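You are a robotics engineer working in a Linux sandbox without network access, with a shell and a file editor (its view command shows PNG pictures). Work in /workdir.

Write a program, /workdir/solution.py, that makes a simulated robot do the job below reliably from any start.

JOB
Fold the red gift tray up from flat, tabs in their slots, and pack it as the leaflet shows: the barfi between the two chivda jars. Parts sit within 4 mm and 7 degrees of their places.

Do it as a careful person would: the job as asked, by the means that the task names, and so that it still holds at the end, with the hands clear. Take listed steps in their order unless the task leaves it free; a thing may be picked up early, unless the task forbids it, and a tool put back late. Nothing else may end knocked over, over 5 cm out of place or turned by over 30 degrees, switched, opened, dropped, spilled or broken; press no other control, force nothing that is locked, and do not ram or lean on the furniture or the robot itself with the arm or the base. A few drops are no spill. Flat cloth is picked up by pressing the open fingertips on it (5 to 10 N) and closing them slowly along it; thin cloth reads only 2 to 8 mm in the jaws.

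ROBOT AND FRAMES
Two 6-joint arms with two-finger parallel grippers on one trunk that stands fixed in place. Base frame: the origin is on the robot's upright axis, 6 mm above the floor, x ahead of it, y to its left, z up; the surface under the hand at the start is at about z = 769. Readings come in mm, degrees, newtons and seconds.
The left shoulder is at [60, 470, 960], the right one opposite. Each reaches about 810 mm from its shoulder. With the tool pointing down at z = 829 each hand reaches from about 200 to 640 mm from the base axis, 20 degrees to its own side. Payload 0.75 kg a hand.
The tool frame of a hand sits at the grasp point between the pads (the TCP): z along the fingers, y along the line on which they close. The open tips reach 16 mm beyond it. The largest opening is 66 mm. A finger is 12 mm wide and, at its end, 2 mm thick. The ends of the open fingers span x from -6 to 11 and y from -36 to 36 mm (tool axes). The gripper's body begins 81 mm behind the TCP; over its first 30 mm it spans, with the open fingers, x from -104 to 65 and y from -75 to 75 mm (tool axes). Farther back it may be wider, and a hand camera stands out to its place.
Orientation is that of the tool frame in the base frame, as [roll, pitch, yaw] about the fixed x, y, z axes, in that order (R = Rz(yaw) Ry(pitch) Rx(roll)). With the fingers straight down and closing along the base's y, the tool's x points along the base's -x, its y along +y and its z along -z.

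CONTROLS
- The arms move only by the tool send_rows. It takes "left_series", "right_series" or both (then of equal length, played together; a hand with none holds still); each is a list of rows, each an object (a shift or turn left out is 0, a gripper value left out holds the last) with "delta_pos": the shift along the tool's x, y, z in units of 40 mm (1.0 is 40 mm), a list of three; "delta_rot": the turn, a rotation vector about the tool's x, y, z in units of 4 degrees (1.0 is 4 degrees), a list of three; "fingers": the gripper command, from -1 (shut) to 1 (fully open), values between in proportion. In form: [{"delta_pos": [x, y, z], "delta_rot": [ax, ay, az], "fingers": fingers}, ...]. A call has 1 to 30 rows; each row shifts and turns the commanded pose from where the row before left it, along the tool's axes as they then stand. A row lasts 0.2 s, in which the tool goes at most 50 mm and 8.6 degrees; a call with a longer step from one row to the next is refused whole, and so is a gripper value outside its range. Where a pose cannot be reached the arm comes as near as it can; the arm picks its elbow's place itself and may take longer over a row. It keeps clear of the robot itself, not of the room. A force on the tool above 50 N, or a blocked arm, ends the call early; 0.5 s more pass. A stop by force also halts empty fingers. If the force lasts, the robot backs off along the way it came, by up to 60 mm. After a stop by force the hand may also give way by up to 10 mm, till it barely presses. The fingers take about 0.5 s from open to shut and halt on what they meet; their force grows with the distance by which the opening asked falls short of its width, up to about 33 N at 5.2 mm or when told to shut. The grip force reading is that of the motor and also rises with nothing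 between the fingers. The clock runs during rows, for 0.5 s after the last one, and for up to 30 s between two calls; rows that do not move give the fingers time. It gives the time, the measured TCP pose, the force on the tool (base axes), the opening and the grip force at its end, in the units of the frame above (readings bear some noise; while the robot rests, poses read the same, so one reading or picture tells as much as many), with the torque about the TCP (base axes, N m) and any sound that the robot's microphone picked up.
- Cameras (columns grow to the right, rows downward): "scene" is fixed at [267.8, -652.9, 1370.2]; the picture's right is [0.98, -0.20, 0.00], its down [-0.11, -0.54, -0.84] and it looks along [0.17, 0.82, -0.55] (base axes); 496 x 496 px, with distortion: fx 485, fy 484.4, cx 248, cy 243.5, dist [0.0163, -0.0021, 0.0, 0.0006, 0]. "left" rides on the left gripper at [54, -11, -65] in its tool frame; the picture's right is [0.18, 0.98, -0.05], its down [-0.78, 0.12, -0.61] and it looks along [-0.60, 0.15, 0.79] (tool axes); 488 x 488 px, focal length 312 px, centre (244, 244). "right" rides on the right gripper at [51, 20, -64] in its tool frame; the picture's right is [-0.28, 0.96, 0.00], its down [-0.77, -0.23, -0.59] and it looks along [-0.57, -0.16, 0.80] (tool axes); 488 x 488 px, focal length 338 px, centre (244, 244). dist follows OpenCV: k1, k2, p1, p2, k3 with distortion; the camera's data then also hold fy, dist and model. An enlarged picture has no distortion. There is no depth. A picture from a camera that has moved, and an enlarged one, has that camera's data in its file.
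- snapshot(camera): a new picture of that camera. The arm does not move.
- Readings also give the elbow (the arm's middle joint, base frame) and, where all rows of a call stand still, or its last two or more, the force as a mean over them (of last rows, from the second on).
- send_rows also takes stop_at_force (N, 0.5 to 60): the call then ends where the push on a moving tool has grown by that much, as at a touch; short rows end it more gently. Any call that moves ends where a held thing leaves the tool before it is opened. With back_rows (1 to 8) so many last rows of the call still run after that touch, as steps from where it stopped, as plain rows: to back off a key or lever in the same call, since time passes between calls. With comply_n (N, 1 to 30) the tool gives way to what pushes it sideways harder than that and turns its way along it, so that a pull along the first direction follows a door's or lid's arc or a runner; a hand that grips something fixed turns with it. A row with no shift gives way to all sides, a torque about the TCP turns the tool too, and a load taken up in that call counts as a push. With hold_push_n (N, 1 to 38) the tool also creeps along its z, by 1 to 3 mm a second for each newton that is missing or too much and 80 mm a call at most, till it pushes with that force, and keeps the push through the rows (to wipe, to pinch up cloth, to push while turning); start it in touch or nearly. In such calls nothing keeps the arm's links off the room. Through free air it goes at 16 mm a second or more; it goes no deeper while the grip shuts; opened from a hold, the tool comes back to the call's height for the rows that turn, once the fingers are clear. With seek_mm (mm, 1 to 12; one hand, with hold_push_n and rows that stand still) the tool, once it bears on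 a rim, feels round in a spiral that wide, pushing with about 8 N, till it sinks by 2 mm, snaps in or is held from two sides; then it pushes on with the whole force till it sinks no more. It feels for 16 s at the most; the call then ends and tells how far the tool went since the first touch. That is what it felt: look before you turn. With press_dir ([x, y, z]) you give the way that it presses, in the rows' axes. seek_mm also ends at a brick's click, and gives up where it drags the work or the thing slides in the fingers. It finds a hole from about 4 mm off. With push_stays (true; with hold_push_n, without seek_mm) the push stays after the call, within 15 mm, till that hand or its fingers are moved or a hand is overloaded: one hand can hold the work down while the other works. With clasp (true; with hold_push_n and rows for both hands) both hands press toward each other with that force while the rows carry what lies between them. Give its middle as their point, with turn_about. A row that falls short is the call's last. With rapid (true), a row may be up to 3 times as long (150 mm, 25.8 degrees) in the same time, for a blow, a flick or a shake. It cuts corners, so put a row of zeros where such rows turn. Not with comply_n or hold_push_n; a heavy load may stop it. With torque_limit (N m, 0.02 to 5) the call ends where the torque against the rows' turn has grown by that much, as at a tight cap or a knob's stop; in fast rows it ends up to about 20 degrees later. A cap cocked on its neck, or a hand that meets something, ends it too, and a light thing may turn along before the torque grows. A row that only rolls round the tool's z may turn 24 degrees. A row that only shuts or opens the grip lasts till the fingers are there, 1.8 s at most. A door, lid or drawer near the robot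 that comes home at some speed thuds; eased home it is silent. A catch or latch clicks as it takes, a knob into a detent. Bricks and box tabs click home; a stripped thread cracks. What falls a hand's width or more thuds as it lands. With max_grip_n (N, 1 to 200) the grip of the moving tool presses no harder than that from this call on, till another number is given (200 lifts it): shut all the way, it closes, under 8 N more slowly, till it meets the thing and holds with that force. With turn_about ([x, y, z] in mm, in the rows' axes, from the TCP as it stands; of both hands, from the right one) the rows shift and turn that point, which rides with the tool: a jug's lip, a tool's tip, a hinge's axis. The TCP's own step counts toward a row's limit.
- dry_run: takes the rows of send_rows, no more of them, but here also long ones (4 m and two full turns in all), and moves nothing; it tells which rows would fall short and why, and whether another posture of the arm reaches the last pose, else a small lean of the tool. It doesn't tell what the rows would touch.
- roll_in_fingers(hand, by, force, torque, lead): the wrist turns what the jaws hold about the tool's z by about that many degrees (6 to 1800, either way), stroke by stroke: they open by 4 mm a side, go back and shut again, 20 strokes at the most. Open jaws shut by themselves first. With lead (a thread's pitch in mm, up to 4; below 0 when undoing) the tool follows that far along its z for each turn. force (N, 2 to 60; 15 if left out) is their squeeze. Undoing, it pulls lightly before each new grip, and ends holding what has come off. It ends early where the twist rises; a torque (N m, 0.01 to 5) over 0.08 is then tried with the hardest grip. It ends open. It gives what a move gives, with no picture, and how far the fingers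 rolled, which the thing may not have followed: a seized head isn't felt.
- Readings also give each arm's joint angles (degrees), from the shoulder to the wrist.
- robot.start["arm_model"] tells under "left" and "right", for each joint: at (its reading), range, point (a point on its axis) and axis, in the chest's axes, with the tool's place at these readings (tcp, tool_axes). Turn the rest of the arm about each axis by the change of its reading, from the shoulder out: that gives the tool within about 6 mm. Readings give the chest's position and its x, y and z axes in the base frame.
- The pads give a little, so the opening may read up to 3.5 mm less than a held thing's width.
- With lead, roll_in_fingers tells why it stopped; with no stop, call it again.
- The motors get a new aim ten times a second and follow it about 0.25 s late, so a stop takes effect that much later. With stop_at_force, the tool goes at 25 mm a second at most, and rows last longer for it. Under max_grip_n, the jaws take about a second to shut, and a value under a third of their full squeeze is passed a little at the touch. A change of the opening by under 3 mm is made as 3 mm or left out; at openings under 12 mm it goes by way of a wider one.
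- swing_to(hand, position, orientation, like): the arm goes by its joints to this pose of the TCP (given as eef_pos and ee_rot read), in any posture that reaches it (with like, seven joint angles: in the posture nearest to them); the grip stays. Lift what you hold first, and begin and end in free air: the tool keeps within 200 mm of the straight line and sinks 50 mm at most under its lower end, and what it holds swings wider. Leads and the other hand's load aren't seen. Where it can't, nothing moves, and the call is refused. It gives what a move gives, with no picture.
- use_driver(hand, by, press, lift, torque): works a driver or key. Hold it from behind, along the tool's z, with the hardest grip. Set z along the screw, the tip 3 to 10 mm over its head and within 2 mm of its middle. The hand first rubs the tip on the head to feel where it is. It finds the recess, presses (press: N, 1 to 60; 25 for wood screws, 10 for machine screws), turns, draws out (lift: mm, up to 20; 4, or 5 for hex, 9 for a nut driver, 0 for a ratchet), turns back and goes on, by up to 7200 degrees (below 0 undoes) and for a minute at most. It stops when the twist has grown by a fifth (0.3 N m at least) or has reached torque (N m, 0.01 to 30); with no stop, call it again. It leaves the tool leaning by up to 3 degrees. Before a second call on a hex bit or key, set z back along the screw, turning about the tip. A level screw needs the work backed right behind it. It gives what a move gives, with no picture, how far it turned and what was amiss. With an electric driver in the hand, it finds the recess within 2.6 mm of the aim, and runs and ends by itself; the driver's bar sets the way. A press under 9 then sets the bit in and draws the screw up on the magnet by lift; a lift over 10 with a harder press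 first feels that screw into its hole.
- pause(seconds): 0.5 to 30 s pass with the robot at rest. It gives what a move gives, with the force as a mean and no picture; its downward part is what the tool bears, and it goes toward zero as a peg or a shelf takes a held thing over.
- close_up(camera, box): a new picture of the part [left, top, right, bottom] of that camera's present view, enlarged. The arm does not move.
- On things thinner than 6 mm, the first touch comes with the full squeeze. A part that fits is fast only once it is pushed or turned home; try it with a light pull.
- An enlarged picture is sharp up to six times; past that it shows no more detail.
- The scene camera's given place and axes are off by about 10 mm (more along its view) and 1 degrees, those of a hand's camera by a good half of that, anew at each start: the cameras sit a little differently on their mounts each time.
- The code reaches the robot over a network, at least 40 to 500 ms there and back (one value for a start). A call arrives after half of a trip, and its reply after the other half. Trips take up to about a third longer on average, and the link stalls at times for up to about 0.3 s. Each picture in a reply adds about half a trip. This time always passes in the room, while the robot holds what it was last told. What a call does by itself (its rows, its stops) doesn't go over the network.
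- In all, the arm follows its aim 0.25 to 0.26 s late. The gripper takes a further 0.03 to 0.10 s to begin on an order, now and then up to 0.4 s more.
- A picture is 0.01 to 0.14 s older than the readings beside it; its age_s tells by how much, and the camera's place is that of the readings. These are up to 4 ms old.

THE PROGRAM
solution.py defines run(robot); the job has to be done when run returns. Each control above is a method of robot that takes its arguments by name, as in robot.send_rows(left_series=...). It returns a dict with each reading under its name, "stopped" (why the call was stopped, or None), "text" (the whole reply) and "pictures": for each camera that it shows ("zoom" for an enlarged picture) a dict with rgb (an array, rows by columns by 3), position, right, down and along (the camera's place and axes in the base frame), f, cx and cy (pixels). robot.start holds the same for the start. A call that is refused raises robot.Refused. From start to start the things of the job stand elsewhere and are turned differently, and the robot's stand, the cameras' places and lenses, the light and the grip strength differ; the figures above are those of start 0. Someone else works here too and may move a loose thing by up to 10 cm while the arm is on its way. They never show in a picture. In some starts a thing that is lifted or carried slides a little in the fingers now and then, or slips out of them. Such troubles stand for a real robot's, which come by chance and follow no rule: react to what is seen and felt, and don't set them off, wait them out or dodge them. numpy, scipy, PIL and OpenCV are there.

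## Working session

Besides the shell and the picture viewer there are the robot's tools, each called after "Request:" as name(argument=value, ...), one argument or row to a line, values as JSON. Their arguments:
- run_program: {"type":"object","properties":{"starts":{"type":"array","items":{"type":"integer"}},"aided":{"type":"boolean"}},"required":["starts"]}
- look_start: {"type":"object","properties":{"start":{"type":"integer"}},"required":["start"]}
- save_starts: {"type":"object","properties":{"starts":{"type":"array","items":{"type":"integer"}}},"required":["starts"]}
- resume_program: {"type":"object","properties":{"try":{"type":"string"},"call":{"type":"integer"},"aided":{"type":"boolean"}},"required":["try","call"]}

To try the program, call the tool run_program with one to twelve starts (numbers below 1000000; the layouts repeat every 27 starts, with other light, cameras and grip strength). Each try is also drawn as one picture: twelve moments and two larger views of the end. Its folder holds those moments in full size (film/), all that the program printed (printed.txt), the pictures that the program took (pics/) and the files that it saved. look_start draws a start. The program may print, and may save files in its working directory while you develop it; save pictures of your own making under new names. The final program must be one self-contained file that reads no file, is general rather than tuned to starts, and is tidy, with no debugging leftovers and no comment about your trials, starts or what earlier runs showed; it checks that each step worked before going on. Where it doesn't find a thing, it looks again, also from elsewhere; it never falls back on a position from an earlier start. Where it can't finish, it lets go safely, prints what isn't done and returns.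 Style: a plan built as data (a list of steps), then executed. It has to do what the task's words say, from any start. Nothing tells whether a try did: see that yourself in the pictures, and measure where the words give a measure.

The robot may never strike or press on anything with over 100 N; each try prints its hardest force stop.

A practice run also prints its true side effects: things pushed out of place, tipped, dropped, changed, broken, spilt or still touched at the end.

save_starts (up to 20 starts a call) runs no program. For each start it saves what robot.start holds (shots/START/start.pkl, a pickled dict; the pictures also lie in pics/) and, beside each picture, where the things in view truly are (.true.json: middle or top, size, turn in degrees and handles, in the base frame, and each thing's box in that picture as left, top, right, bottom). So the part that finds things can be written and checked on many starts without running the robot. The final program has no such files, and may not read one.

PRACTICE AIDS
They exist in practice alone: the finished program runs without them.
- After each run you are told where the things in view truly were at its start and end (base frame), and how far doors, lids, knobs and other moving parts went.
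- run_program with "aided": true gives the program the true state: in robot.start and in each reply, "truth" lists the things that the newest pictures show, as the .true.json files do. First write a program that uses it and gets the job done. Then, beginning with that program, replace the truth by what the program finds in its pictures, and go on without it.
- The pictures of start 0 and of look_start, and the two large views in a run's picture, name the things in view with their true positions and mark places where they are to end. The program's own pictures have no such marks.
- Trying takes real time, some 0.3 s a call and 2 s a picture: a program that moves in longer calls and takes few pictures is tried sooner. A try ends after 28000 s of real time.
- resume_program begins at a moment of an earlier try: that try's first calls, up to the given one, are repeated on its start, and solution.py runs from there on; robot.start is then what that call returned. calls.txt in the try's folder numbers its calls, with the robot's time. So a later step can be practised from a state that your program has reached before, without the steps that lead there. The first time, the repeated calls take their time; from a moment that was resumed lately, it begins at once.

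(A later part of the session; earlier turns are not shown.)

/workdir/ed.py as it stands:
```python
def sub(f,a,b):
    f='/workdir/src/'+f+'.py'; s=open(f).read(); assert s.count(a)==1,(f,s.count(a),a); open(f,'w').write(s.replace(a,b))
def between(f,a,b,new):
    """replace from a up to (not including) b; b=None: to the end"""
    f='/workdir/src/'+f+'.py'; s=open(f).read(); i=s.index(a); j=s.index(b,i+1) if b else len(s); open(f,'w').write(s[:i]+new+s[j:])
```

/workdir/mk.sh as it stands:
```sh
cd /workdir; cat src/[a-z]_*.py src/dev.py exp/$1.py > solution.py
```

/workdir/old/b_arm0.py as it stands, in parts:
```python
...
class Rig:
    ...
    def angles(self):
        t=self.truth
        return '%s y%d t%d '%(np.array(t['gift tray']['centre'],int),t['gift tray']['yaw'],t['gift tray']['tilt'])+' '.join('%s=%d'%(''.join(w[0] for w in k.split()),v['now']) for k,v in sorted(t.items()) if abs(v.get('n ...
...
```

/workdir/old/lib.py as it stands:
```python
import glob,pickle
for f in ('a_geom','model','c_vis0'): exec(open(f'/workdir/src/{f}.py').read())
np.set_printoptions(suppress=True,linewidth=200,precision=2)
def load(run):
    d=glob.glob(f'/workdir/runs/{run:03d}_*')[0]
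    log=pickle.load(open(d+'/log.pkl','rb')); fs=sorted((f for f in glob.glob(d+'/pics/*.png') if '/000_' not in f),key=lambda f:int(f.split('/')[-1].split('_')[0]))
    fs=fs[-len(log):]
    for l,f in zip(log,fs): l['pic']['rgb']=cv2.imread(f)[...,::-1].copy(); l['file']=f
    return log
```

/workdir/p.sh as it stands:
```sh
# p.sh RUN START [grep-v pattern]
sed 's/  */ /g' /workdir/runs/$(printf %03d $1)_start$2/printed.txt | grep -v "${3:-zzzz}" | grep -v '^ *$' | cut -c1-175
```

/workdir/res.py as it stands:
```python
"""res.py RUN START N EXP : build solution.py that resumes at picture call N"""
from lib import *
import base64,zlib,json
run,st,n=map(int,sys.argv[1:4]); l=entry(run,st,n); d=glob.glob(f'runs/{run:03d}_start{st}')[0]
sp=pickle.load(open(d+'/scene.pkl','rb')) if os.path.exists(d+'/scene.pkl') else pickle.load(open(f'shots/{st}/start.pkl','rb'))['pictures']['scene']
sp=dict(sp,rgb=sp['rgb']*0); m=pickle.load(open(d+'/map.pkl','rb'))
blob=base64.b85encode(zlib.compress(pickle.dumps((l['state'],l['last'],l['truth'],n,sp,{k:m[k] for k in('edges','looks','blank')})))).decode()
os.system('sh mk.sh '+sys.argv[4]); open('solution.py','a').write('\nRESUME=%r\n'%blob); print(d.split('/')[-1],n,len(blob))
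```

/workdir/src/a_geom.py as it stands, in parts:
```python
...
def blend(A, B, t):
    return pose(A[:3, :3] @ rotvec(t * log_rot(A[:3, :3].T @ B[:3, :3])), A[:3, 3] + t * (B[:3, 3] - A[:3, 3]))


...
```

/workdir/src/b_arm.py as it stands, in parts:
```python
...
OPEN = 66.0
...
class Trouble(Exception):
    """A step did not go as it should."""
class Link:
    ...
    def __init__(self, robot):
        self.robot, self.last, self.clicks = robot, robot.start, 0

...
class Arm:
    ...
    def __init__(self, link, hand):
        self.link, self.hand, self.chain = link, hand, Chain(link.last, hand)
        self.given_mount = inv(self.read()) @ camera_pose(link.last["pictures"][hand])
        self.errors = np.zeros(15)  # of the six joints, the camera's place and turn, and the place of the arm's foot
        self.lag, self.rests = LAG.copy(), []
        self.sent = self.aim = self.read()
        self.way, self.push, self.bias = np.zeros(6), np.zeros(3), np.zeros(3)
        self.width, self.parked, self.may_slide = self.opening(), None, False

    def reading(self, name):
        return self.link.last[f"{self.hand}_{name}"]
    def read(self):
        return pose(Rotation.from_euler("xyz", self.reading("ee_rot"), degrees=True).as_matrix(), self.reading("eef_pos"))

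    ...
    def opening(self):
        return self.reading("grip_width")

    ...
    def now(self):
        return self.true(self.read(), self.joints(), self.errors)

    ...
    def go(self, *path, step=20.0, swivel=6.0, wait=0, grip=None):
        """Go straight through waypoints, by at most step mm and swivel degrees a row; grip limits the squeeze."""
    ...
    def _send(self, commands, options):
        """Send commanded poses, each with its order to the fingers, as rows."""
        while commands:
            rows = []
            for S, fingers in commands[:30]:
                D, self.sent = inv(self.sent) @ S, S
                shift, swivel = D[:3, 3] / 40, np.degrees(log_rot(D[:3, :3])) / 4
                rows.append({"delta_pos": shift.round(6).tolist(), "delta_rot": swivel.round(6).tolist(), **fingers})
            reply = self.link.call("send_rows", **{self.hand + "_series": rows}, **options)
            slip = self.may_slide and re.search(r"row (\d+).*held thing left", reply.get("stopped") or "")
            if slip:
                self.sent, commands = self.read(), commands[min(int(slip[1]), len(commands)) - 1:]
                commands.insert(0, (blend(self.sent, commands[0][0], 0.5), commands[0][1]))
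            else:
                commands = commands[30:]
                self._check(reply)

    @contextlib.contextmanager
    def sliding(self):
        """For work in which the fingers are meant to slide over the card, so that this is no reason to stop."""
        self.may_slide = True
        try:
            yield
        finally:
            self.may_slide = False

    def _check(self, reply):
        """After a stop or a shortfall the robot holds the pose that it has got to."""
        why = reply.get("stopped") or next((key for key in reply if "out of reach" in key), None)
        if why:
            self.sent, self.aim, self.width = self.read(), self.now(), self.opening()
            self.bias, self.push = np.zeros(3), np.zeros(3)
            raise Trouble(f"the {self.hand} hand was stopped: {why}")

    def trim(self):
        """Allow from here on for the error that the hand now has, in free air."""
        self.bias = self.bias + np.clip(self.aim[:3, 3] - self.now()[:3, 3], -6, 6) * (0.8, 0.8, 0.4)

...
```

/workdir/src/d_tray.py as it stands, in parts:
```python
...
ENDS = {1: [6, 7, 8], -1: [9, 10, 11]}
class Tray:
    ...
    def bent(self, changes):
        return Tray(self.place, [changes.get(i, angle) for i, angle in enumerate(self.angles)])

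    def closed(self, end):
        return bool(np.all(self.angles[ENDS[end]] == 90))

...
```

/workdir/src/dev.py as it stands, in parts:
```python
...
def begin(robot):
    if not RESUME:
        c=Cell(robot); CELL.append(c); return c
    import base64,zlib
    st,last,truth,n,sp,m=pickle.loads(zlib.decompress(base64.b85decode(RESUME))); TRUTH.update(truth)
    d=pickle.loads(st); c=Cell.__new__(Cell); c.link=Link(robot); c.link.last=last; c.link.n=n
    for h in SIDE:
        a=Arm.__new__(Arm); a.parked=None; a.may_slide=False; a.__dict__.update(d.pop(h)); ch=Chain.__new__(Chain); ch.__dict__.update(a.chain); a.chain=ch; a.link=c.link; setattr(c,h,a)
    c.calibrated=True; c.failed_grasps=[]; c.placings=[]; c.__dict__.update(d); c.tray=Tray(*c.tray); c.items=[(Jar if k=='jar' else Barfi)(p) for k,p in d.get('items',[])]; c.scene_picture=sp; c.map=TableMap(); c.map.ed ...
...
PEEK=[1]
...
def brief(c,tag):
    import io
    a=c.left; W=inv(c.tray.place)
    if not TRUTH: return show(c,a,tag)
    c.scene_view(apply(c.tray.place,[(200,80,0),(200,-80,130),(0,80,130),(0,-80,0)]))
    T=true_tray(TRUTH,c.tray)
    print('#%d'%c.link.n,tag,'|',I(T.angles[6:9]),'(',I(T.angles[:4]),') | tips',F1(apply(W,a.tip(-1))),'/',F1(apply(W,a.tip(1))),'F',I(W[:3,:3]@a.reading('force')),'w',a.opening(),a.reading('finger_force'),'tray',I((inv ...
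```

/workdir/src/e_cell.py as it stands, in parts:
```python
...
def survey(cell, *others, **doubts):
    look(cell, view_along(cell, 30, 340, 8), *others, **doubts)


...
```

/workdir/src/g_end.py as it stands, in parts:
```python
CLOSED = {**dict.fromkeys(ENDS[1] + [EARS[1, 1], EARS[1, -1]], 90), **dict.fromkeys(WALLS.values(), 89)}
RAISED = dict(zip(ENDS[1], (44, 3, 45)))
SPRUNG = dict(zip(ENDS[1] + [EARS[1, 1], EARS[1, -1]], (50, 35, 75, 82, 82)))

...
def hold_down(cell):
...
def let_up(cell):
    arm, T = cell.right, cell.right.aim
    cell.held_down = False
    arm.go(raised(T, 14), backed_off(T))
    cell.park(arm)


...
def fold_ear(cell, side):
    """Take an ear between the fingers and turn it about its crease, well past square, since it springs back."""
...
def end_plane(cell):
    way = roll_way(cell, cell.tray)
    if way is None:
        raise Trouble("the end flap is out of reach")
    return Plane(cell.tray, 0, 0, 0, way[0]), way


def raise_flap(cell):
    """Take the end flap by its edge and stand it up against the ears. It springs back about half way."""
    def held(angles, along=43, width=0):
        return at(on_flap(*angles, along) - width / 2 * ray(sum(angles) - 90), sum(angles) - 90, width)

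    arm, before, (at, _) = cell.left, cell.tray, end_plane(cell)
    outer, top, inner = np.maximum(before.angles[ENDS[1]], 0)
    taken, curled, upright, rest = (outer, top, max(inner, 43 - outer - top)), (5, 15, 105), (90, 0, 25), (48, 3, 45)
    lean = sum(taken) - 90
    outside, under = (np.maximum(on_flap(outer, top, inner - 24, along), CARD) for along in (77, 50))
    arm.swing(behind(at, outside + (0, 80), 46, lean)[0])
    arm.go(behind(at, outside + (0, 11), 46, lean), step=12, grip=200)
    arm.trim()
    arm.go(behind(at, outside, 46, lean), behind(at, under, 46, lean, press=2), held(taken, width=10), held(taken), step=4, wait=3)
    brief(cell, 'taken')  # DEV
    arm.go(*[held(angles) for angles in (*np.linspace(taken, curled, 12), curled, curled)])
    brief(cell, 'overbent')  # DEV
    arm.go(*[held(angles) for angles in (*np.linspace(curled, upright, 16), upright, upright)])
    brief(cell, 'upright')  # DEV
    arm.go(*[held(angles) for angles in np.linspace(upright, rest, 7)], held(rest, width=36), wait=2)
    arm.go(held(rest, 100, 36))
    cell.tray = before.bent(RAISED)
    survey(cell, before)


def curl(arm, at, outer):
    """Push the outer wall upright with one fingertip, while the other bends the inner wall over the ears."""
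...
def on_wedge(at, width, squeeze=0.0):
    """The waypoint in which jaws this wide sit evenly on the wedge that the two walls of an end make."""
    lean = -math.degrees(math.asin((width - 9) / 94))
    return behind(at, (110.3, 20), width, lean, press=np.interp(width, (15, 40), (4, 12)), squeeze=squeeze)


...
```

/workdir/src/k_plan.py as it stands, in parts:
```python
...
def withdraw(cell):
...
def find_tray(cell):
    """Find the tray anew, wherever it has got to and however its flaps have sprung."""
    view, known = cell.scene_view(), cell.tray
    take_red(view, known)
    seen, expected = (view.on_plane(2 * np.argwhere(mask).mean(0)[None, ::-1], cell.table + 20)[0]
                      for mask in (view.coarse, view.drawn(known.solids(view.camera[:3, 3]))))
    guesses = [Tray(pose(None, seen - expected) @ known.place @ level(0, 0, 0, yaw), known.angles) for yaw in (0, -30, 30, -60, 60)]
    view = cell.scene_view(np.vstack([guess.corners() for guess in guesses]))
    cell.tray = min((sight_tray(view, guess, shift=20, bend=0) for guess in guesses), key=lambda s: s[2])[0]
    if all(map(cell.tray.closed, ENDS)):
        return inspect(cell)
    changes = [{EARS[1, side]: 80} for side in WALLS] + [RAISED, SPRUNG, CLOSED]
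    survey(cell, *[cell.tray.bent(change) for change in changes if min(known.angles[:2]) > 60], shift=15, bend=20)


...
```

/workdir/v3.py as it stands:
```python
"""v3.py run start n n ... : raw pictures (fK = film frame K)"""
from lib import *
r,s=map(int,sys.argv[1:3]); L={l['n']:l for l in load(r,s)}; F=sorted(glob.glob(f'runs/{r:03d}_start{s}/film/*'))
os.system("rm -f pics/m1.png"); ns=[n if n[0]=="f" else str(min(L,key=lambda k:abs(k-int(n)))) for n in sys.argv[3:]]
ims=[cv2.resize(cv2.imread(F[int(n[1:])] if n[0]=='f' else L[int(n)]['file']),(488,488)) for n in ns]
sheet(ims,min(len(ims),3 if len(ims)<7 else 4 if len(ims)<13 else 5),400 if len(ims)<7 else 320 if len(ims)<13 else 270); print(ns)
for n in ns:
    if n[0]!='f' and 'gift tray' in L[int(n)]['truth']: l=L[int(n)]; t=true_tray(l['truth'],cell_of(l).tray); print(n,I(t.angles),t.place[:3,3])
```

```bash
cd /workdir && cp -r src old/src_086 && sh p.sh 86 28 'glance\|let_go' | awk '/turn to the other/{f=1} f' | head -75
```

```text
> turn to the other end
> bring the tray within reach
#287 t509 look at 381 278 55 | 88 88 -5 -7 90 90 0 0 -1 90 90 90 | ex 95 2 || err 0.5 1.0 0.0 -0.5 | 88 89 -5 -7 90 90 0 0 0 90 94 86
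> crease the inner wall
#298 t526 look at 384 275 56 | 88 88 -5 -7 90 90 0 0 18 90 90 90 | ex 96 2 96 2 || err 1.2 1.2 0.0 -0.3 | 88 89 -5 -7 90 90 0 0 16 90 94 86
> hold the tray down
> fold an ear in
#314 t555 look at 384 274 56 | 90 89 78 -7 90 90 0 0 17 90 90 90 | ex 98 2 91 2 || err 0.6 0.2 0.0 -0.4 | 90 89 74 -7 90 90 0 0 16 90 95 86
> fold an ear in
#324 t575 look at 384 274 56 | 91 89 76 77 90 90 1 0 16 90 90 90 | ex 95 2 93 2 || err 0.5 0.3 0.0 -0.8 | 90 90 74 74 90 90 0 0 16 90 95 85
> stand the end flap up
#328 taken | -1 7 28 ( 90 90 74 74 ) | tips 205.2 -1.2 32.6 / 207.1 -1.2 30.5 F 11 -9 -4 w 2.8 21.4 tray -1 -2 4
#330 overbent | 6 12 105 ( 90 90 74 74 ) | tips 154.7 -1.8 45.7 / 156.4 -1.8 46.8 F 2 -3 3 w 2.0 21.1 tray -1 -1 3
#332 upright | 33 9 74 ( 85 85 78 78 ) | tips 124.3 7.0 117.8 / 127.5 7.1 119.4 F 14 5 -1 w 3.6 20.9 tray -9 2 21
#337 t601 look at 384 274 56 | 91 89 76 77 90 90 44 3 45 90 90 90 | ex 41 12 47 9 || err 7.4 -1.0 -16.0 -1.8 | 87 87 74 74 90 90 14 1 54 90 95 85
Trouble while trying to close the other end, tabs in their slots: the tray is not as expected.
 at #337 [('raise_flap', 1193), ('survey', 937), ('look', 1937), ('look', 921)]
#345 t613 look at 375 263 58 | 88 87 77 79 90 90 12 3 47 90 90 90 | ex 94 2 94 2 94 2 94 2 86 10 40 30 || err 0.9 -0.0 0.0 -0.9 | 87 87 74 74 90 90 11 1 54 90 95 85
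> hold the tray down
> stand the end flap up
#354 taken | 10 0 52 ( 88 87 74 74 ) | tips 197.2 0.1 54.1 / 198.9 0.1 53.1 F 0 1 4 w 2.0 21.1 tray -2 -1 0
#356 overbent | 4 8 113 ( 88 87 74 74 ) | tips 150.7 -1.0 43.6 / 152.4 -1.0 44.8 F -2 0 5 w 2.0 21.4 tray -2 -1 0
#358 upright | 30 10 87 ( 85 85 77 77 ) | tips 115.6 2.0 115.7 / 120.5 2.2 118.3 F 11 0 -2 w 5.6 21.2 tray -5 1 20
#363 t644 look at 375 263 58 | 88 87 77 79 90 90 44 3 45 90 90 90 | ex 44 13 52 8 || err 4.5 -0.1 -18.0 -0.9 | 87 87 74 75 90 90 14 1 60 90 95 85
Trouble while trying to close the other end, tabs in their slots: the tray is not as expected.
 at #363 [('raise_flap', 1193), ('survey', 937), ('look', 1937), ('look', 921)]
#371 t656 look at 366 252 61 | 88 87 76 78 90 90 12 3 50 90 90 90 | ex 95 2 95 2 95 2 95 2 87 10 40 29 || err 0.7 0.9 0.0 -0.2 | 87 87 74 74 90 90 11 1 59 90 95 85
> hold the tray down
> stand the end flap up
#384 taken | 11 0 55 ( 88 87 74 74 ) | tips 194.2 -0.7 56.4 / 196.0 -0.7 55.6 F 0 1 3 w 2.0 21.3 tray -1 -1 0
#386 overbent | 5 7 112 ( 88 87 74 74 ) | tips 150.9 -1.1 44.9 / 152.5 -1.1 46.1 F -1 -2 4 w 2.0 20.9 tray -1 -1 0
#388 upright | 30 10 87 ( 85 85 77 77 ) | tips 116.7 3.1 113.5 / 121.7 3.3 116.1 F 12 1 -3 w 5.6 21.1 tray -5 1 19
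#393 t691 look at 366 252 61 | 88 87 76 78 90 90 44 3 45 90 90 90 | ex 44 5 54 6 || err 4.8 -0.3 -15.0 -1.2 | 87 87 74 74 90 90 14 2 62 90 95 86
Trouble while trying to close the other end, tabs in their slots: the tray is not as expected.
 at #393 [('raise_flap', 1193), ('survey', 937), ('look', 1937), ('look', 921)]
#401 t702 look at 356 242 65 | 88 87 76 80 90 90 11 4 60 90 90 90 | ex 97 2 97 2 97 2 97 2 60 13 42 28 || err 0.8 0.8 0.0 -0.7 | 87 87 74 74 90 90 12 1 62 90 94 86
> hold the tray down
> stand the end flap up
#414 taken | 11 1 62 ( 88 87 74 74 ) | tips 187.0 -0.5 55.7 / 188.9 -0.5 55.2 F 1 -3 2 w 2.0 21.4 tray -1 -1 0
#416 overbent | 7 7 111 ( 88 88 74 74 ) | tips 152.3 -0.8 44.2 / 153.9 -0.8 45.3 F 1 2 3 w 2.0 20.6 tray -1 -1 0
#418 upright | 31 11 86 ( 85 85 77 77 ) | tips 118.5 1.5 112.7 / 124.2 1.7 115.6 F 14 1 -2 w 6.4 20.9 tray -4 1 19
#423 t738 look at 356 242 65 | 88 87 76 80 90 90 44 3 45 90 90 90 | ex 46 11 51 7 || err 3.5 -0.1 -17.0 -0.7 | 87 87 74 75 90 90 14 2 63 90 95 86
Trouble while trying to close the other end, tabs in their slots: the tray is not as expected.
 at #423 [('raise_flap', 1193), ('survey', 937), ('look', 1937), ('look', 921)]
#431 t749 look at 352 235 66 | 88 87 80 80 90 90 11 4 61 90 90 90 | ex 99 2 99 2 99 2 99 2 59 13 43 28 || err 0.3 0.6 0.0 -0.7 | 87 87 74 74 90 90 12 1 63 90 94 86
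> hold the tray down
> stand the end flap up
#444 taken | 12 1 63 ( 88 88 74 74 ) | tips 186.6 0.0 56.6 / 188.5 0.0 56.1 F 0 -2 3 w 2.0 20.7 tray 0 -1 0
#446 overbent | 7 7 111 ( 88 88 74 74 ) | tips 152.2 -0.3 44.5 / 153.8 -0.3 45.6 F 2 8 3 w 2.0 21.3 tray 0 -1 0
#448 upright | 80 0 43 ( 86 86 88 88 ) | tips 95.5 1.6 110.6 / 98.4 1.6 112.0 F 2 1 -4 w 3.2 21.1 tray 2 0 3
#453 t784 look at 352 237 66 | 87 87 82 82 90 90 36 3 48 90 90 90 | ex 98 2 99 2 || err -0.0 -0.1 -1.0 0.0 | 87 87 82 81 90 90 35 -1 53 90 89 90
> close the other end, tabs in their slots
#457 swept | 90 2 74 ( 87 87 90 90 ) | tips 72.8 -0.5 81.3 / 110.5 -0.5 41.0 F 6 -7 -2 w 55.2 0.2 tray 0 0 0
#459 curled | 90 8 104 ( 87 87 90 90 ) | tips 61.7 0.7 53.8 / 110.3 0.7 21.3 F 4 -8 -2 w 58.4 0.3 tray 0 0 0
#468 doubled | 90 52 124 ( 88 88 90 90 ) | tips 98.3 3.4 17.9 / 109.5 3.4 16.9 F 3 -6 0 w 11.2 14.4 tray 0 0 0
#471 climbed | 83 30 101 ( 88 88 89 89 ) | tips 111.4 -1.4 40.1 / 119.0 -45.8 82.1 F -4 -6 -3 w 61.6 0.0 tray 54 27 0
Trouble while trying to close the other end, tabs in their slots: the finger has missed the rim.
 at #474 [('roll_end', 1291), ('seat', 1270)]
 STOPPED stopped (right hand): the force on the tool passed its limit at 50 N (the readings are from after the stop) (hand on the other arm); the commanded pose is now the mea
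#487 t840 look at 377 328 37 | 89 88 80 82 90 90 50 35 74 90 90 90 | ex 99 2 99 2 99 2 91 3 99 2 60 13 || err 1.2 0.3 0.0 -0.8 | 88 88 86 86 90 90 51 26 80 90 89 90
> bring the tray within reach
#497 t860 look at 379 313 57 | 89 88 80 82 90 90 49 35 73 90 90 90 | ex 98 2 || err 1.1 0.6 0.0 -0.3 | 89 88 86 86 90 90 50 26 80 90 89 90
> hold the tray down
> close the other end, tabs in their slots
#507 swept | 88 26 80 ( 89 88 90 90 ) | tips 73.2 -0.3 81.0 / 110.9 -0.1 40.6 F 9 -6 -3 w 55.2 0.0 tray -1 -1 0
#509 curled | 84 28 86 ( 89 88 89 89 ) | tips 64.3 0.9 54.5 / 112.0 1.1 23.0 F 6 -5 -2 w 57.2 0.1 tray -1 -1 0
Trouble while trying to close the other end, tabs in their slots: the end did not double over.
 at #565 [('roll_end', 1286), ('double_over', 1249)]
 STOPPED stopped (left hand): the arm was blocked (hand on the other arm); the commanded pose is now the measured one
#577 t1001 look at 374 307 58 | 90 88 87 83 90 90 53 3 44 90 90 90 | ex 81 4 81 4 81 4 88 3 81 4 59 15 || err 0.8 1.0 0.0 -0.2 | 89 88 86 86 90 90 50 9 68 90 95 85
> hold the tray down
> close the other end, tabs in their slots
#586 swept | 89 14 78 ( 89 88 90 90 ) | tips 72.3 -0.2 80.7 / 110.2 0.0 40.1 F 8 -6 -2 w 55.6 0.4 tray -1 -1 0
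#588 curled | 88 19 94 ( 89 88 90 90 ) | tips 61.6 0.6 53.1 / 109.6 0.8 21.2 F 7 -8 -2 w 57.6 0.2 tray -1 -1 0
Trouble while trying to close the other end, tabs in their slots: the end did not double over.
```

```bash
cd /workdir && sh p.sh 86 28 'glance' | grep -A7 'missed the rim\|did not double' | head -24; sed -n '508,514p;563,570p' runs/086_start28/calls.txt | cut -c1-200; python3 v3.py 86 28 332 448 468 471 509 577; sh p.sh 86 29 'glance' | grep -B7 -A8 'Trouble'
```

```text
Trouble while trying to close the other end, tabs in their slots: the finger has missed the rim.
 at #474 [('roll_end', 1291), ('seat', 1270)]
 #477 l let_go tips 129.4 2.3 14.4 / 134.7 -50.8 53.2 err -0.2 -0.2 0.8 F -2 -7 -2 w 66.0 0.1
 #479 r let_go tips -140.7 -44.3 3.5 / -137.5 21.3 3.2 err -0.7 -7.6 0.1 F 1 -1 7 w 65.6 0.0
 STOPPED stopped (right hand): the force on the tool passed its limit at 50 N (the readings are from after the stop) (hand on the other arm); the commanded pose is now the mea
#487 t840 look at 377 328 37 | 89 88 80 82 90 90 50 35 74 90 90 90 | ex 99 2 99 2 99 2 91 3 99 2 60 13 || err 1.2 0.3 0.0 -0.8 | 88 88 86 86 90 90 51 26 80 90 89 90
> bring the tray within reach
#497 t860 look at 379 313 57 | 89 88 80 82 90 90 49 35 73 90 90 90 | ex 98 2 || err 1.1 0.6 0.0 -0.3 | 89 88 86 86 90 90 50 26 80 90 89 90
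--
Trouble while trying to close the other end, tabs in their slots: the end did not double over.
 at #565 [('roll_end', 1286), ('double_over', 1249)]
 #567 l let_go tips 63.0 4.1 39.5 / 120.3 4.8 6.7 err 0.6 -0.4 -0.4 F -1 1 2 w 66.0 0.0
 #569 r let_go tips -100.3 -49.6 66.3 / -99.1 16.4 65.5 err 0.1 1.1 -0.3 F -1 1 4 w 66.0 0.0
 STOPPED stopped (left hand): the arm was blocked (hand on the other arm); the commanded pose is now the measured one
#577 t1001 look at 374 307 58 | 90 88 87 83 90 90 53 3 44 90 90 90 | ex 81 4 81 4 81 4 88 3 81 4 59 15 || err 0.8 1.0 0.0 -0.2 | 89 88 86 86 90 90 50 9 68 90 95 85
> hold the tray down
> close the other end, tabs in their slots
--
Trouble while trying to close the other end, tabs in their slots: the end did not double over.
 at #644 [('roll_end', 1286), ('double_over', 1249)]
 #646 l let_go tips 61.7 3.4 37.5 / 118.9 3.4 5.4 err -0.7 0.5 -1.4 F -3 2 3 w 65.6 0.1
 #648 r let_go tips -103.1 -38.6 67.0 / -102.4 27.0 66.9 err -1.1 7.2 0.1 F 10 4 3 w 65.6 0.1
#655 t1140 look at 367 297 61 | 90 88 88 88 90 90 51 3 48 90 90 90 | ex 79 4 79 4 79 4 87 3 79 4 60 14 || err 0.7 0.0 0.0 -0.5 | 89 88 86 86 90 90 51 9 69 90 95 85
> hold the tray down
508 878.8 s send_rows
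509 878.9 s close_up
510 880.0 s send_rows
511 882.4 s send_rows
512 884.1 s send_rows
513 886.4 s send_rows
514 887.6 s send_rows
563 980.5 s send_rows
564 981.7 s send_rows
565 984.0 s send_rows
566 985.1 s send_rows
567 986.4 s send_rows
568 988.4 s send_rows
569 989.9 s send_rows
570 991.5 s send_rows
['332', '448', '468', '471', '509', '577']
332 85 85 78 78 90 90 33 9 74 90 94 86 [379.  261.  802.5]
448 86 86 88 88 90 90 80 0 43 90 89 90 [353.  230.  784.5]
468 88 88 90 90 90 90 90 52 124 90 89 90 [353.  230.  781.5]
471 88 88 89 89 90 90 83 30 101 90 89 90 [351.  290.  781.5]
509 89 88 89 89 90 90 84 28 86 90 90 90 [382.  304.  781.5]
577 89 88 86 86 90 90 50 9 68 90 95 85 [377.  298.  781.5]
#231 t407 look at 378 250 78 | 74 72 75 75 -7 -1 40 3 45 0 0 0 | ex 98 2 58 6 || err 0.5 -1.6 0.0 -0.6 | 74 73 74 73 -6 -1 42 0 46 0 0 0
> close one end, tabs in their slots
#235 swept | 90 4 67 ( 72 71 90 90 ) | tips 72.4 -0.1 83.4 / 110.1 -0.1 43.1 F 3 -2 1 w 55.1 0.1 tray -1 2 0
 STOPPED stopped in row 5 (left hand): the held thing left the tool; the commanded pose is now the measured one
#238 curled | 90 3 97 ( 72 72 90 90 ) | tips 61.2 -1.5 63.4 / 109.6 -2.1 31.3 F 1 0 2 w 58.1 9.3 tray -1 2 0
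#253 doubled | 90 51 124 ( 82 82 90 90 ) | tips 96.4 -4.9 29.4 / 107.8 -5.0 27.5 F 3 7 0 w 11.6 26.8 tray -2 -1 1
#256 climbed | 88 33 107 ( 83 83 89 89 ) | tips 106.2 -7.3 46.2 / 112.7 -49.7 87.6 F -6 -6 -2 w 59.7 0.1 tray 25 -3 0
Trouble while trying to close one end, tabs in their slots: the finger has missed the rim.
 at #259 [('roll_end', 1291), ('seat', 1270)]
 #260 l let_go tips 143.4 16.7 23.7 / 153.9 -37.8 59.1 err 0.2 -0.1 1.2 F 0 -1 -1 w 65.9 0.0
 #262 r let_go tips -106.4 -45.6 79.3 / -105.2 20.2 76.4 err 14.4 -9.6 68.5 F 14 -6 -4 w 65.9 0.1
#269 t476 look at 393 307 77 | 81 79 79 78 -7 -2 49 34 65 -1 0 1 | ex 99 2 99 2 99 2 92 3 99 2 68 7 || err 0.6 -1.7 0.0 -0.7 | 81 80 80 79 -6 -1 51 25 74 0 0 0
> bring the tray within reach
#279 t498 look at 393 296 67 | 81 79 79 75 -6 -2 46 34 65 0 0 1 | ex 99 2 || err 0.5 -1.2 0.0 -0.5 | 81 79 79 77 -6 -1 47 25 73 0 0 0
> hold the tray down
> close one end, tabs in their slots
--
#432 t752 look at 419 175 104 | 86 86 80 74 90 90 33 2 38 90 90 90 | ex 80 4 61 6 || err 8.1 -1.3 -9.0 -0.2 | 87 87 74 74 90 90 14 1 54 90 95 85
> close the other end, tabs in their slots
#436 swept | 71 5 87 ( 86 86 87 87 ) | tips 74.8 -3.2 81.9 / 112.7 -3.1 41.5 F 7 5 3 w 55.4 1.0 tray -10 0 0
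#438 curled | 76 8 110 ( 86 86 93 93 ) | tips 59.9 0.8 55.4 / 107.8 0.4 23.1 F 4 5 4 w 57.8 1.5 tray -10 0 0
#457 doubled | 90 47 127 ( 88 88 90 90 ) | tips 86.8 5.3 25.5 / 98.2 5.0 23.7 F -4 2 8 w 11.6 26.8 tray -10 1 0
#460 climbed | 90 58 121 ( 88 88 90 90 ) | tips 82.5 -3.6 46.4 / 96.8 -48.5 89.7 F -26 -7 4 w 64.0 9.7 tray -9 2 14
 STOPPED stopped in row 6 (left hand): the arm was blocked (hand on something outside); the commanded pose is now the measured one
Trouble while trying to close the other end, tabs in their slots: the left hand was stopped: stopped in row 6 (left hand): the arm was blocked (hand on something outside); the
 at #462 [('roll_end', 1291), ('seat', 1266), ('go', 340)]
 #465 l let_go tips 76.1 -15.2 37.6 / 88.7 -62.0 82.2 err -3.0 0.4 6.9 F -5 -3 -4 w 65.9 0.1
 #467 r let_go tips -57.8 -7.5 134.6 / -61.9 58.2 132.6 err 33.3 11.3 68.2 F 3 -6 -3 w 65.9 0.0
#474 t826 look at 406 165 107 | 89 89 82 82 90 90 51 35 76 90 90 90 | ex 99 2 99 2 99 2 97 2 99 2 76 15 || err 0.9 -1.2 0.0 -0.8 | 88 88 86 86 90 90 51 32 79 90 95 85
> hold the tray down
> close the other end, tabs in their slots
#483 swept | 86 32 78 ( 88 88 89 89 ) | tips 72.6 -2.4 79.3 / 110.3 -2.5 39.1 F 6 4 3 w 55.1 0.1 tray -1 0 0
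#485 curled | 80 34 85 ( 88 88 89 89 ) | tips 63.6 -1.2 52.2 / 111.1 -1.1 20.8 F 7 5 2 w 57.0 0.1 tray -1 0 0
```

View /workdir/pics/m1.png

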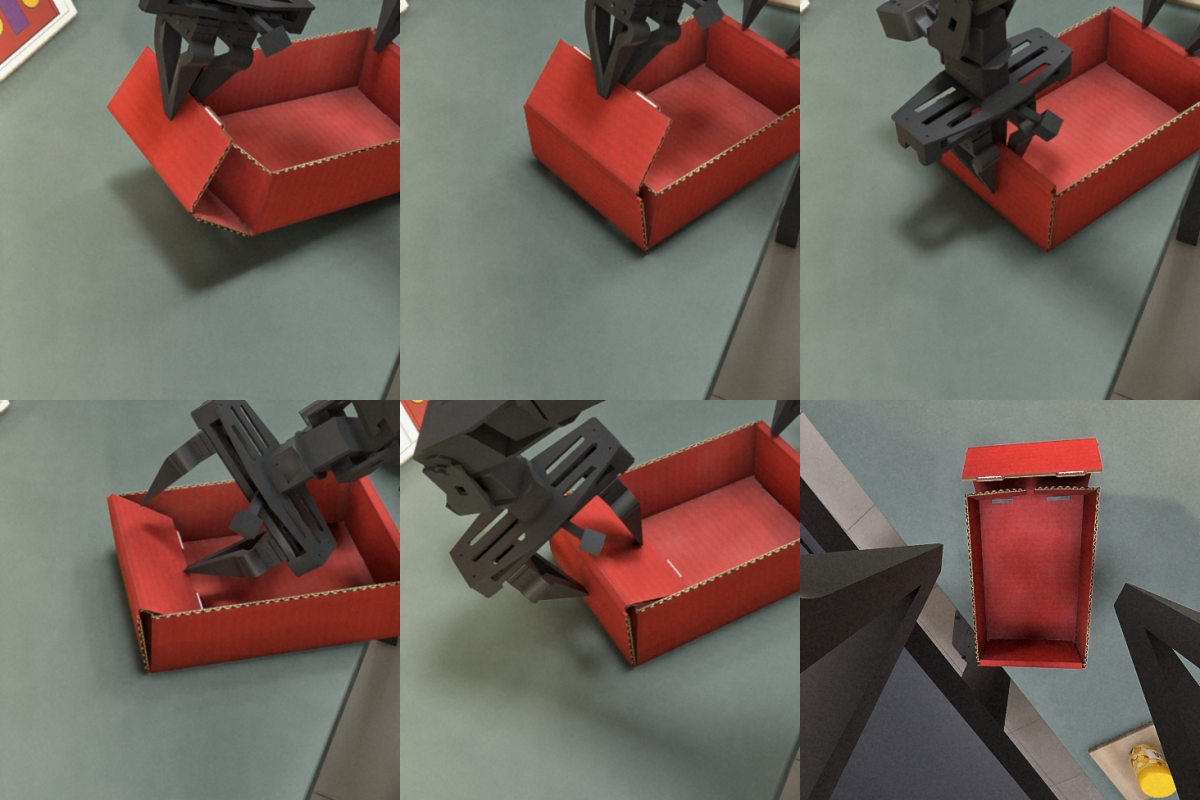

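```bash
cd /workdir && python3 - <<'E'
from ed import *
sub('b_arm',"self.robot, self.last, self.clicks = robot, robot.start, 0","self.robot, self.last, self.clicks, self.arms = robot, robot.start, 0, []")
sub('b_arm',"""self.width, self.parked, self.may_slide = self.opening(), None, False
""","""self.width, self.parked, self.may_slide = self.opening(), None, False
        link.arms.append(self)
""")
sub('dev',"a.link=c.link; setattr","a.link=c.link; c.link.arms.append(a); a.may_slide=False; setattr")
sub('b_arm',"""                self.sent, commands = self.read(), commands[min(int(slip[1]), len(commands)) - 1:]
                commands.insert(0, (blend(self.sent, commands[0][0], 0.5), commands[0][1]))
""","""                other, commands = self.link.arms[self.link.arms[0] is self], commands[min(int(slip[1]), len(commands)) - 1:]
                commands[:1] = self._back_to(*commands[0])
                other._send(other._back_to(other.sent, {}), {})
""")
sub('b_arm',"""    @contextlib.contextmanager
""","""    def _back_to(self, S, fingers):
        \"\"\"The commands that take up an earlier one again after a stop.\"\"\"
        self.sent = self.read()
        return [(blend(self.sent, S, t), fingers) for t in (0.35, 0.7, 1)]

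    @contextlib.contextmanager
""")
between('b_arm','    def _check','    def trim','''    def _check(self, reply):
        """After a shortfall this arm holds the pose that it has got to, and after a stop both do."""
        why = reply.get("stopped") or next((key for key in reply if "out of reach" in key), None)
        if why:
            for arm in self.link.arms if reply.get("stopped") else [self]:
                arm.sent, arm.aim, arm.width = arm.read(), arm.now(), arm.opening()
                arm.bias, arm.push = np.zeros(3), np.zeros(3)
            raise Trouble(f"the {self.hand} hand was stopped: {why}")

''')
sub('g_end',"""    cell.tray = before.bent(RAISED)
    survey(cell, before)
""","""    cell.tray = before.bent(RAISED)
    if before.closed(-1):
        let_up(cell)
    survey(cell, before.bent(CAUGHT), before, shift=15)
""")
sub('g_end',"SPRUNG = dict","CAUGHT = dict(zip(ENDS[1], (13, 2, 55)))\nSPRUNG = dict")
sub('k_plan',"[RAISED, SPRUNG, CLOSED]","[CAUGHT, RAISED, SPRUNG, CLOSED]")
E
cat > exp/e14.py <<'E'
def trial(c):
    VERB[0]=0; PEEK[0]=0; WATCH[:]=['double_over','let_go']
    raise_flap(c)
    hold_down(c)
    if c.tray.angles[6]<28:
        fold_ear(c,1); fold_ear(c,-1)
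        raise_flap(c)
        hold_down(c)
    for k in range(2):
        arm, before, (at, way) = c.left, c.tray, end_plane(c)
        with arm.sliding():
            curl(arm, at, min(before.angles[ENDS[1][0]], 55))
            brief(c,'curled')
            c.tray = before.bent(SPRUNG)
            for i in range(5):
                arm.go(on_wedge(at, min(arm.opening() + 4, OPEN - 4)), wait=2)
                arm.go(on_wedge(at, arm.opening(), OPEN), step=2, wait=8)
                brief(c,'chew')
                if arm.opening()<13: break
        if k==0:
            withdraw(c); find_tray(c); hold_down(c)
E
python3 res.py 86 28 324 e14
```

```text
086_start28 324 57014
```

Request:
resume_program(
  try="086_start28",
  call=324,
  aided=true,
)

```text
start 28: the program ran to its end; ended at 766 s after 115 calls; force stops 0; side effects: gift right side is still touched; gift right roll is still touched; gift left roll is still touched; gift right inner is still touched; picture: runs/087_start28/film.png
truly, at the start (base frame, mm): gift tray middle [449.0, 283.0, 783.0], turned -101.0 degrees; barfi pack middle [541.0, -59.0, 808.0], turned 122.0 degrees; chivda jar middle [371.0, -60.0, 817.0], turned 83.0 degrees; chivda jar middle [447.0, -70.0, 817.0], turned 178.0 degrees; snack board middle [446.0, -80.0, 787.0], turned -87.0 degrees; gift tray right inner wall middle [411.0, 77.0, 783.0], turned to 0.0 degrees (shut 90.0, open 0.0); gift tray right wall top middle [417.0, 111.0, 783.0], turned to 0.0 degrees (shut 90.0, open 0.0); gift tray right front ear middle [327.0, 167.0, 783.0], turned to 0.0 degrees (shut 90.0, open 0.0); gift tray right outer wall middle [424.0, 145.0, 783.0], turned to 0.0 degrees (shut 90.0, open 0.0); gift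 tray front wall middle [351.0, 301.0, 783.0], turned to 0.0 degrees (shut 90.0, open 0.0); gift tray right back ear middle [522.0, 131.0, 783.0], turned to 0.0 degrees (shut 90.0, open 0.0); gift tray left front ear middle [377.0, 435.0, 783.0], turned to 0.0 degrees (shut 90.0, open 0.0); gift tray back wall middle [548.0, 264.0, 783.0], turned to 0.0 degrees (shut 90.0, open 0.0); gift tray left outer wall middle [475.0, 420.0, 783.0], turned to 0.0 degrees (shut 90.0, open 0.0)
truly, at the end (base frame, mm): gift tray middle [362.0, 237.0, 785.0], turned 58.0 degrees; barfi pack middle [541.0, -59.0, 808.0], turned 122.0 degrees; chivda jar middle [371.0, -60.0, 817.0], turned 83.0 degrees; chivda jar middle [447.0, -70.0, 817.0], turned 178.0 degrees; gift tray left wall top middle [305.0, 147.0, 846.0], turned to 95.0 degrees (shut 90.0, open 0.0); gift tray right outer wall middle [430.0, 345.0, 813.0], turned to 51.9 degrees (shut 90.0, open 0.0); gift tray right back ear middle [386.0, 348.0, 819.0], turned to 85.6 degrees (shut 90.0, open 0.0); gift tray right front ear middle [452.0, 306.0, 819.0], turned to 85.5 degrees (shut 90.0, open 0.0); gift tray right inner wall middle [429.0, 343.0, 862.0], turned to 90.3 degrees (shut 90.0, open 0.0); gift tray left outer wall middle [303.0, 145.0, 815.0], turned to 89.6 degrees (shut 90.0, open 0.0); gift tray left inner wall middle [307.0, 151.0, 814.0], turned to 84.8 degrees (shut 90.0, open 0.0); gift tray right wall top middle [441.0, 362.0, 841.0], turned to 0.6 degrees (shut 90.0, open 0.0); gift tray left front ear middle [338.0, 127.0, 814.0], turned to 89.6 degrees (shut 90.0, open 0.0); gift tray left back ear middle [272.0, 169.0, 814.0], turned to 89.6 degrees (shut 90.0, open 0.0); gift tray back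 wall middle [302.0, 274.0, 817.0], turned to 87.7 degrees (shut 90.0, open 0.0); gift tray front wall middle [421.0, 199.0, 817.0], turned to 87.6 degrees (shut 90.0, open 0.0)
truly, parts that move: gift tray right inner wall turns from 90 (shut) to 0 (open) degrees: 0 at the start, -0.1 to 140.8 on the way, 90.3 at the end; gift tray right wall top turns from 90 (shut) to 0 (open) degrees: 0 at the start, -0.2 to 49.5 on the way, 0.6 at the end; gift tray right front ear turns from 90 (shut) to 0 (open) degrees: 0 at the start, -22.4 to 134.7 on the way, 85.5 at the end; gift tray right outer wall turns from 90 (shut) to 0 (open) degrees: 0 at the start, -0.3 to 90.5 on the way, 51.9 at the end; gift tray front wall turns from 90 (shut) to 0 (open) degrees: 0 at the start, 0 to 144.8 on the way, 87.6 at the end; gift tray right back ear turns from 90 (shut) to 0 (open) degrees: 0 at the start, -18.6 to 133.5 on the way, 85.6 at the end; gift tray left front ear turns from 90 (shut) to 0 (open) degrees: 0 at the start, -22.4 to 133.2 on the way, 89.6 at the end; gift tray back wall turns from 90 (shut) to 0 (open) degrees: 0 at the start, 0 to 145.4 on the way, 87.7 at the end
```

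```bash
cd /workdir; sh p.sh 87 28 glance | head -90
```

```text
#328 taken | 0 6 26 ( 90 90 74 74 ) | tips 204.9 -1.0 32.1 / 207.4 -1.0 29.5 F 7 -6 -5 w 3.6 5.4 tray -1 -1 4
#330 overbent | 6 12 104 ( 90 90 74 74 ) | tips 154.3 -1.4 44.7 / 156.6 -1.4 46.3 F 3 -2 3 w 2.8 4.1 tray -2 -1 3
#332 upright | 34 10 72 ( 85 85 79 79 ) | tips 124.5 7.0 116.1 / 128.1 7.1 118.0 F 14 6 -2 w 4.0 21.0 tray -7 2 19
#339 t609 look at 375 264 57 | 88 86 79 78 90 90 22 2 55 90 90 90 | ex 95 2 95 2 57 10 || err 0.3 1.2 0.0 -0.8 | 86 86 76 76 90 90 24 1 54 90 95 85
#354 t634 look at 376 263 57 | 89 87 80 77 90 90 23 2 52 90 90 90 | ex 99 2 99 1 || err 0.5 0.8 -1.0 -0.8 | 88 87 80 77 90 90 23 1 54 90 95 85
#363 t650 look at 376 263 57 | 89 88 79 78 90 90 22 2 52 90 90 90 | ex 97 2 99 2 || err -0.0 0.9 -1.0 -0.8 | 88 88 80 80 90 90 23 1 54 90 95 85
#367 taken | 23 0 52 ( 88 88 79 80 ) | tips 182.9 0.3 69.7 / 184.8 0.3 69.2 F 0 0 2 w 2.0 21.1 tray 0 -1 1
#369 overbent | 9 8 108 ( 88 88 77 77 ) | tips 152.9 -0.7 45.4 / 154.5 -0.7 46.6 F 1 -1 4 w 2.0 21.2 tray 0 -1 0
#371 upright | 76 0 41 ( 86 86 88 88 ) | tips 97.6 0.7 114.4 / 99.8 0.8 115.5 F 3 0 -2 w 2.4 21.1 tray -3 0 5
#378 t678 look at 371 256 56 | 87 87 81 81 90 90 30 2 54 90 90 90 | ex 96 2 97 2 97 2 || err 0.7 0.2 0.0 -0.2 | 87 87 80 80 90 90 32 0 54 90 95 85
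#387 swept | 86 4 79 ( 86 86 89 89 ) | tips 73.6 0.1 80.8 / 112.2 0.5 39.6 F 8 -6 -2 w 56.4 1.6 tray -1 0 1
#389 curled | 90 9 103 ( 87 86 90 90 ) | tips 63.2 0.4 53.8 / 111.0 0.3 21.6 F 6 -8 -2 w 57.6 0.3 tray -1 0 0
#392 chew | 90 12 141 ( 87 87 90 90 ) | tips 82.6 7.3 31.6 / 107.7 7.5 15.9 F 1 0 0 w 29.6 19.8 tray -1 1 1
#395 chew | 90 35 132 ( 87 87 90 90 ) | tips 89.5 4.7 21.1 / 107.7 4.7 16.3 F 1 0 -1 w 18.8 20.3 tray -2 1 1
#398 chew | 90 44 127 ( 87 87 90 90 ) | tips 93.0 3.2 17.4 / 108.1 3.2 15.1 F 2 -3 0 w 15.2 12.9 tray -2 1 0
#401 chew | 90 50 125 ( 87 87 90 90 ) | tips 95.7 3.6 17.2 / 108.1 3.6 15.8 F 0 -2 0 w 12.4 13.5 tray -2 1 0
 #402 l let_go tips 84.7 3.7 17.7 / 118.8 3.6 13.7 err -0.2 0.0 -0.8 F -2 1 2 w 34.4 0.1
 #404 r let_go tips -103.2 -39.3 67.3 / -102.8 26.7 66.9 err -1.0 6.0 -0.3 F 1 3 3 w 66.0 0.1
#412 t727 look at 363 250 58 | 88 88 82 82 90 90 49 35 69 90 90 90 | ex 96 2 96 2 96 2 84 4 87 3 96 2 60 14 || err 0.4 0.7 0.0 -0.0 | 88 87 85 85 90 90 50 22 79 90 95 85
#422 swept | 90 22 79 ( 88 88 90 85 ) | tips 71.6 -0.4 80.9 / 109.6 -0.2 40.3 F 7 -7 -3 w 55.6 0.8 tray 0 -1 0
#424 curled | 86 25 89 ( 88 88 89 85 ) | tips 62.5 0.1 54.2 / 110.7 -0.0 21.9 F 5 -8 -3 w 58.0 0.1 tray 0 -1 0
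#427 chew | 76 14 106 ( 88 88 88 85 ) | tips 61.8 3.8 47.7 / 112.2 3.5 13.6 F -5 6 7 w 60.8 21.0 tray 0 -1 0
#430 chew | 49 0 105 ( 88 88 85 85 ) | tips 70.2 6.7 42.1 / 112.8 7.0 14.5 F 3 -1 1 w 50.8 20.8 tray -5 0 3
#433 chew | 52 2 89 ( 88 88 86 85 ) | tips 66.6 6.3 35.9 / 112.5 6.4 11.4 F 3 -3 1 w 52.0 20.5 tray -5 0 2
#436 chew | 53 1 91 ( 88 88 86 85 ) | tips 65.3 6.6 38.1 / 111.5 6.3 12.6 F -3 6 1 w 52.8 20.8 tray -6 -1 2
#439 chew | 52 1 90 ( 88 88 86 85 ) | tips 65.9 4.7 38.3 / 111.8 4.6 12.1 F -2 7 2 w 52.8 21.2 tray -6 -1 2
```

```bash
cd /workdir && sh p.sh 86 29 glance | grep 'curled\|doubled\|climbed\|seat\|HEARD' | cut -c1-140; sh p.sh 86 33 | grep -B3 -A3 STOPPED | cut -c1-220; for s in 30 33; do sh p.sh 86 $s | grep upright; done
```

```text
#238 curled | 90 3 97 ( 72 72 90 90 ) | tips 61.2 -1.5 63.4 / 109.6 -2.1 31.3 F 1 0 2 w 58.1 9.3 tray -1 2 0
#253 doubled | 90 51 124 ( 82 82 90 90 ) | tips 96.4 -4.9 29.4 / 107.8 -5.0 27.5 F 3 7 0 w 11.6 26.8 tray -2 -1 1
#256 climbed | 88 33 107 ( 83 83 89 89 ) | tips 106.2 -7.3 46.2 / 112.7 -49.7 87.6 F -6 -6 -2 w 59.7 0.1 tray 25 -3 0
 at #259 [('roll_end', 1291), ('seat', 1270)]
#290 curled | 88 24 85 ( 77 75 89 89 ) | tips 63.1 1.4 55.7 / 111.7 1.4 23.5 F 5 -8 -1 w 58.3 0.7 tray -1 1 0
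#301 doubled | 90 58 122 ( 83 83 90 90 ) | tips 100.2 3.4 18.3 / 109.4 3.4 17.2 F 5 -8 0 w 9.2 22.2 tray -1 2 0
#304 climbed | 90 59 121 ( 83 83 90 90 ) | tips 96.0 -1.0 38.1 / 102.2 -44.9 78.8 F -11 -7 -5 w 60.2 1.4 tray -1 1 0
#314 seat 15 52 | 90 80 99 ( 84 84 90 90 ) | tips 95.2 3.2 30.9 / 102.2 -44.3 63.1 F -12 -3 29 w 57.8 13.1 tray -1 1 0
#324 seat 19 52 | 89 94 87 ( 85 85 90 90 ) | tips 97.8 4.8 30.5 / 103.1 -42.2 61.8 F -17 -6 27 w 56.7 12.2 tray 1 -2 0
#334 seat 19 52 | 90 95 85 ( 86 86 90 90 ) | tips 99.3 5.4 30.4 / 104.9 -41.9 61.8 F -19 -1 33 w 57.0 11.5 tray 2 -4 0
#344 seat 22 52 | 90 95 86 ( 86 86 90 90 ) | tips 100.5 4.9 31.0 / 105.4 -41.2 61.7 F -22 -2 31 w 55.6 9.8 tray 2 -5 0
#354 seat 15 52 | 90 95 85 ( 86 87 90 90 ) | tips 100.6 4.1 30.3 / 106.5 -43.4 62.1 F -14 -2 31 w 57.5 13.7 tray 3 -7 0
#438 curled | 76 8 110 ( 86 86 93 93 ) | tips 59.9 0.8 55.4 / 107.8 0.4 23.1 F 4 5 4 w 57.8 1.5 tray -10 0 0
#457 doubled | 90 47 127 ( 88 88 90 90 ) | tips 86.8 5.3 25.5 / 98.2 5.0 23.7 F -4 2 8 w 11.6 26.8 tray -10 1 0
#460 climbed | 90 58 121 ( 88 88 90 90 ) | tips 82.5 -3.6 46.4 / 96.8 -48.5 89.7 F -26 -7 4 w 64.0 9.7 tray -9 2 14
 at #462 [('roll_end', 1291), ('seat', 1266), ('go', 340)]
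#485 curled | 80 34 85 ( 88 88 89 89 ) | tips 63.6 -1.2 52.2 / 111.1 -1.1 20.8 F 7 5 2 w 57.0 0.1 tray -1 0 0
#502 doubled | 90 53 124 ( 89 89 90 90 ) | tips 95.9 1.1 18.1 / 106.9 1.0 16.3 F 6 5 2 w 11.1 26.8 tray -1 -1 0
#505 climbed | 90 58 121 ( 89 89 90 90 ) | tips 93.4 -7.4 43.4 / 100.7 -51.0 84.7 F -18 -5 -4 w 60.5 1.8 tray 1 3 5
 HEARD click, click
#514 seat 15 47 | 90 95 85 ( 89 89 90 90 ) | tips 95.8 2.6 31.2 / 103.1 -45.7 61.6 F -20 -7 40 w 57.5 12.7 tray 2 5 0
#522 seat 6 42 | 90 95 85 ( 89 89 90 90 ) | tips 95.2 2.2 30.8 / 103.5 -45.9 61.9 F -8 -3 39 w 57.8 12.1 tray 1 6 0
#113 t205 look at 411 339 95 | 53 57 0 0 0 1 0 0 0 -1 0 2 | ex 99 1 99 1 || err 1.5 -1.2 0.0 -0.3 | 53 58 0 0 1 1 0 0 0 0 0 0
> raise the other long wall
 glance 0.98 0.01 2.3 0.0
 STOPPED stopped in row 2 (left hand): the force on the tool passed its limit at 54 N (the readings are from after the stop); the commanded pose is now the measured one
#125 t230 look at 417 340 95 | 77 57 -6 0 -7 1 0 0 0 -1 0 2 | ex 98 1 98 1 || err 1.2 -0.5 0.0 0.6 | 76 58 -6 0 -6 1 0 0 0 0 0 0
> raise the first long wall fully
 glance 0.98 0.00 1.3 0.1
 STOPPED stopped in row 16 (left hand): the held thing left the tool; the commanded pose is now the measured one
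#136 t254 look at 399 339 96 | 72 72 -6 -1 -7 -1 0 0 0 -1 0 1 | ex 99 1 99 1 || err 2.0 -0.6 0.0 -0.2 | 71 73 -6 -1 -6 -1 0 0 0 0 0 0
> raise the first long wall fully
 glance 0.98 0.01 1.7 0.1
#207 upright | 85 -1 31 ( 72 75 88 88 ) | tips 94.9 -0.3 110.2 / 96.6 -0.3 111.1 F 3 0 -3 w 1.9 33.3 tray 0 0 3
#328 upright | 81 0 35 ( 87 87 89 89 ) | tips 94.2 -1.1 112.5 / 95.9 -1.1 113.3 F 2 -1 -4 w 1.9 32.9 tray -4 0 3
#257 upright | 84 -1 33 ( 72 73 87 87 ) | tips 95.0 0.9 111.3 / 96.8 0.9 112.2 F 3 2 -5 w 2.0 32.9 tray -1 1 2
#377 upright | 86 -1 31 ( 88 88 89 89 ) | tips 94.1 -1.4 109.6 / 95.9 -1.4 110.5 F 11 4 1 w 2.0 33.3 tray 0 2 1
```

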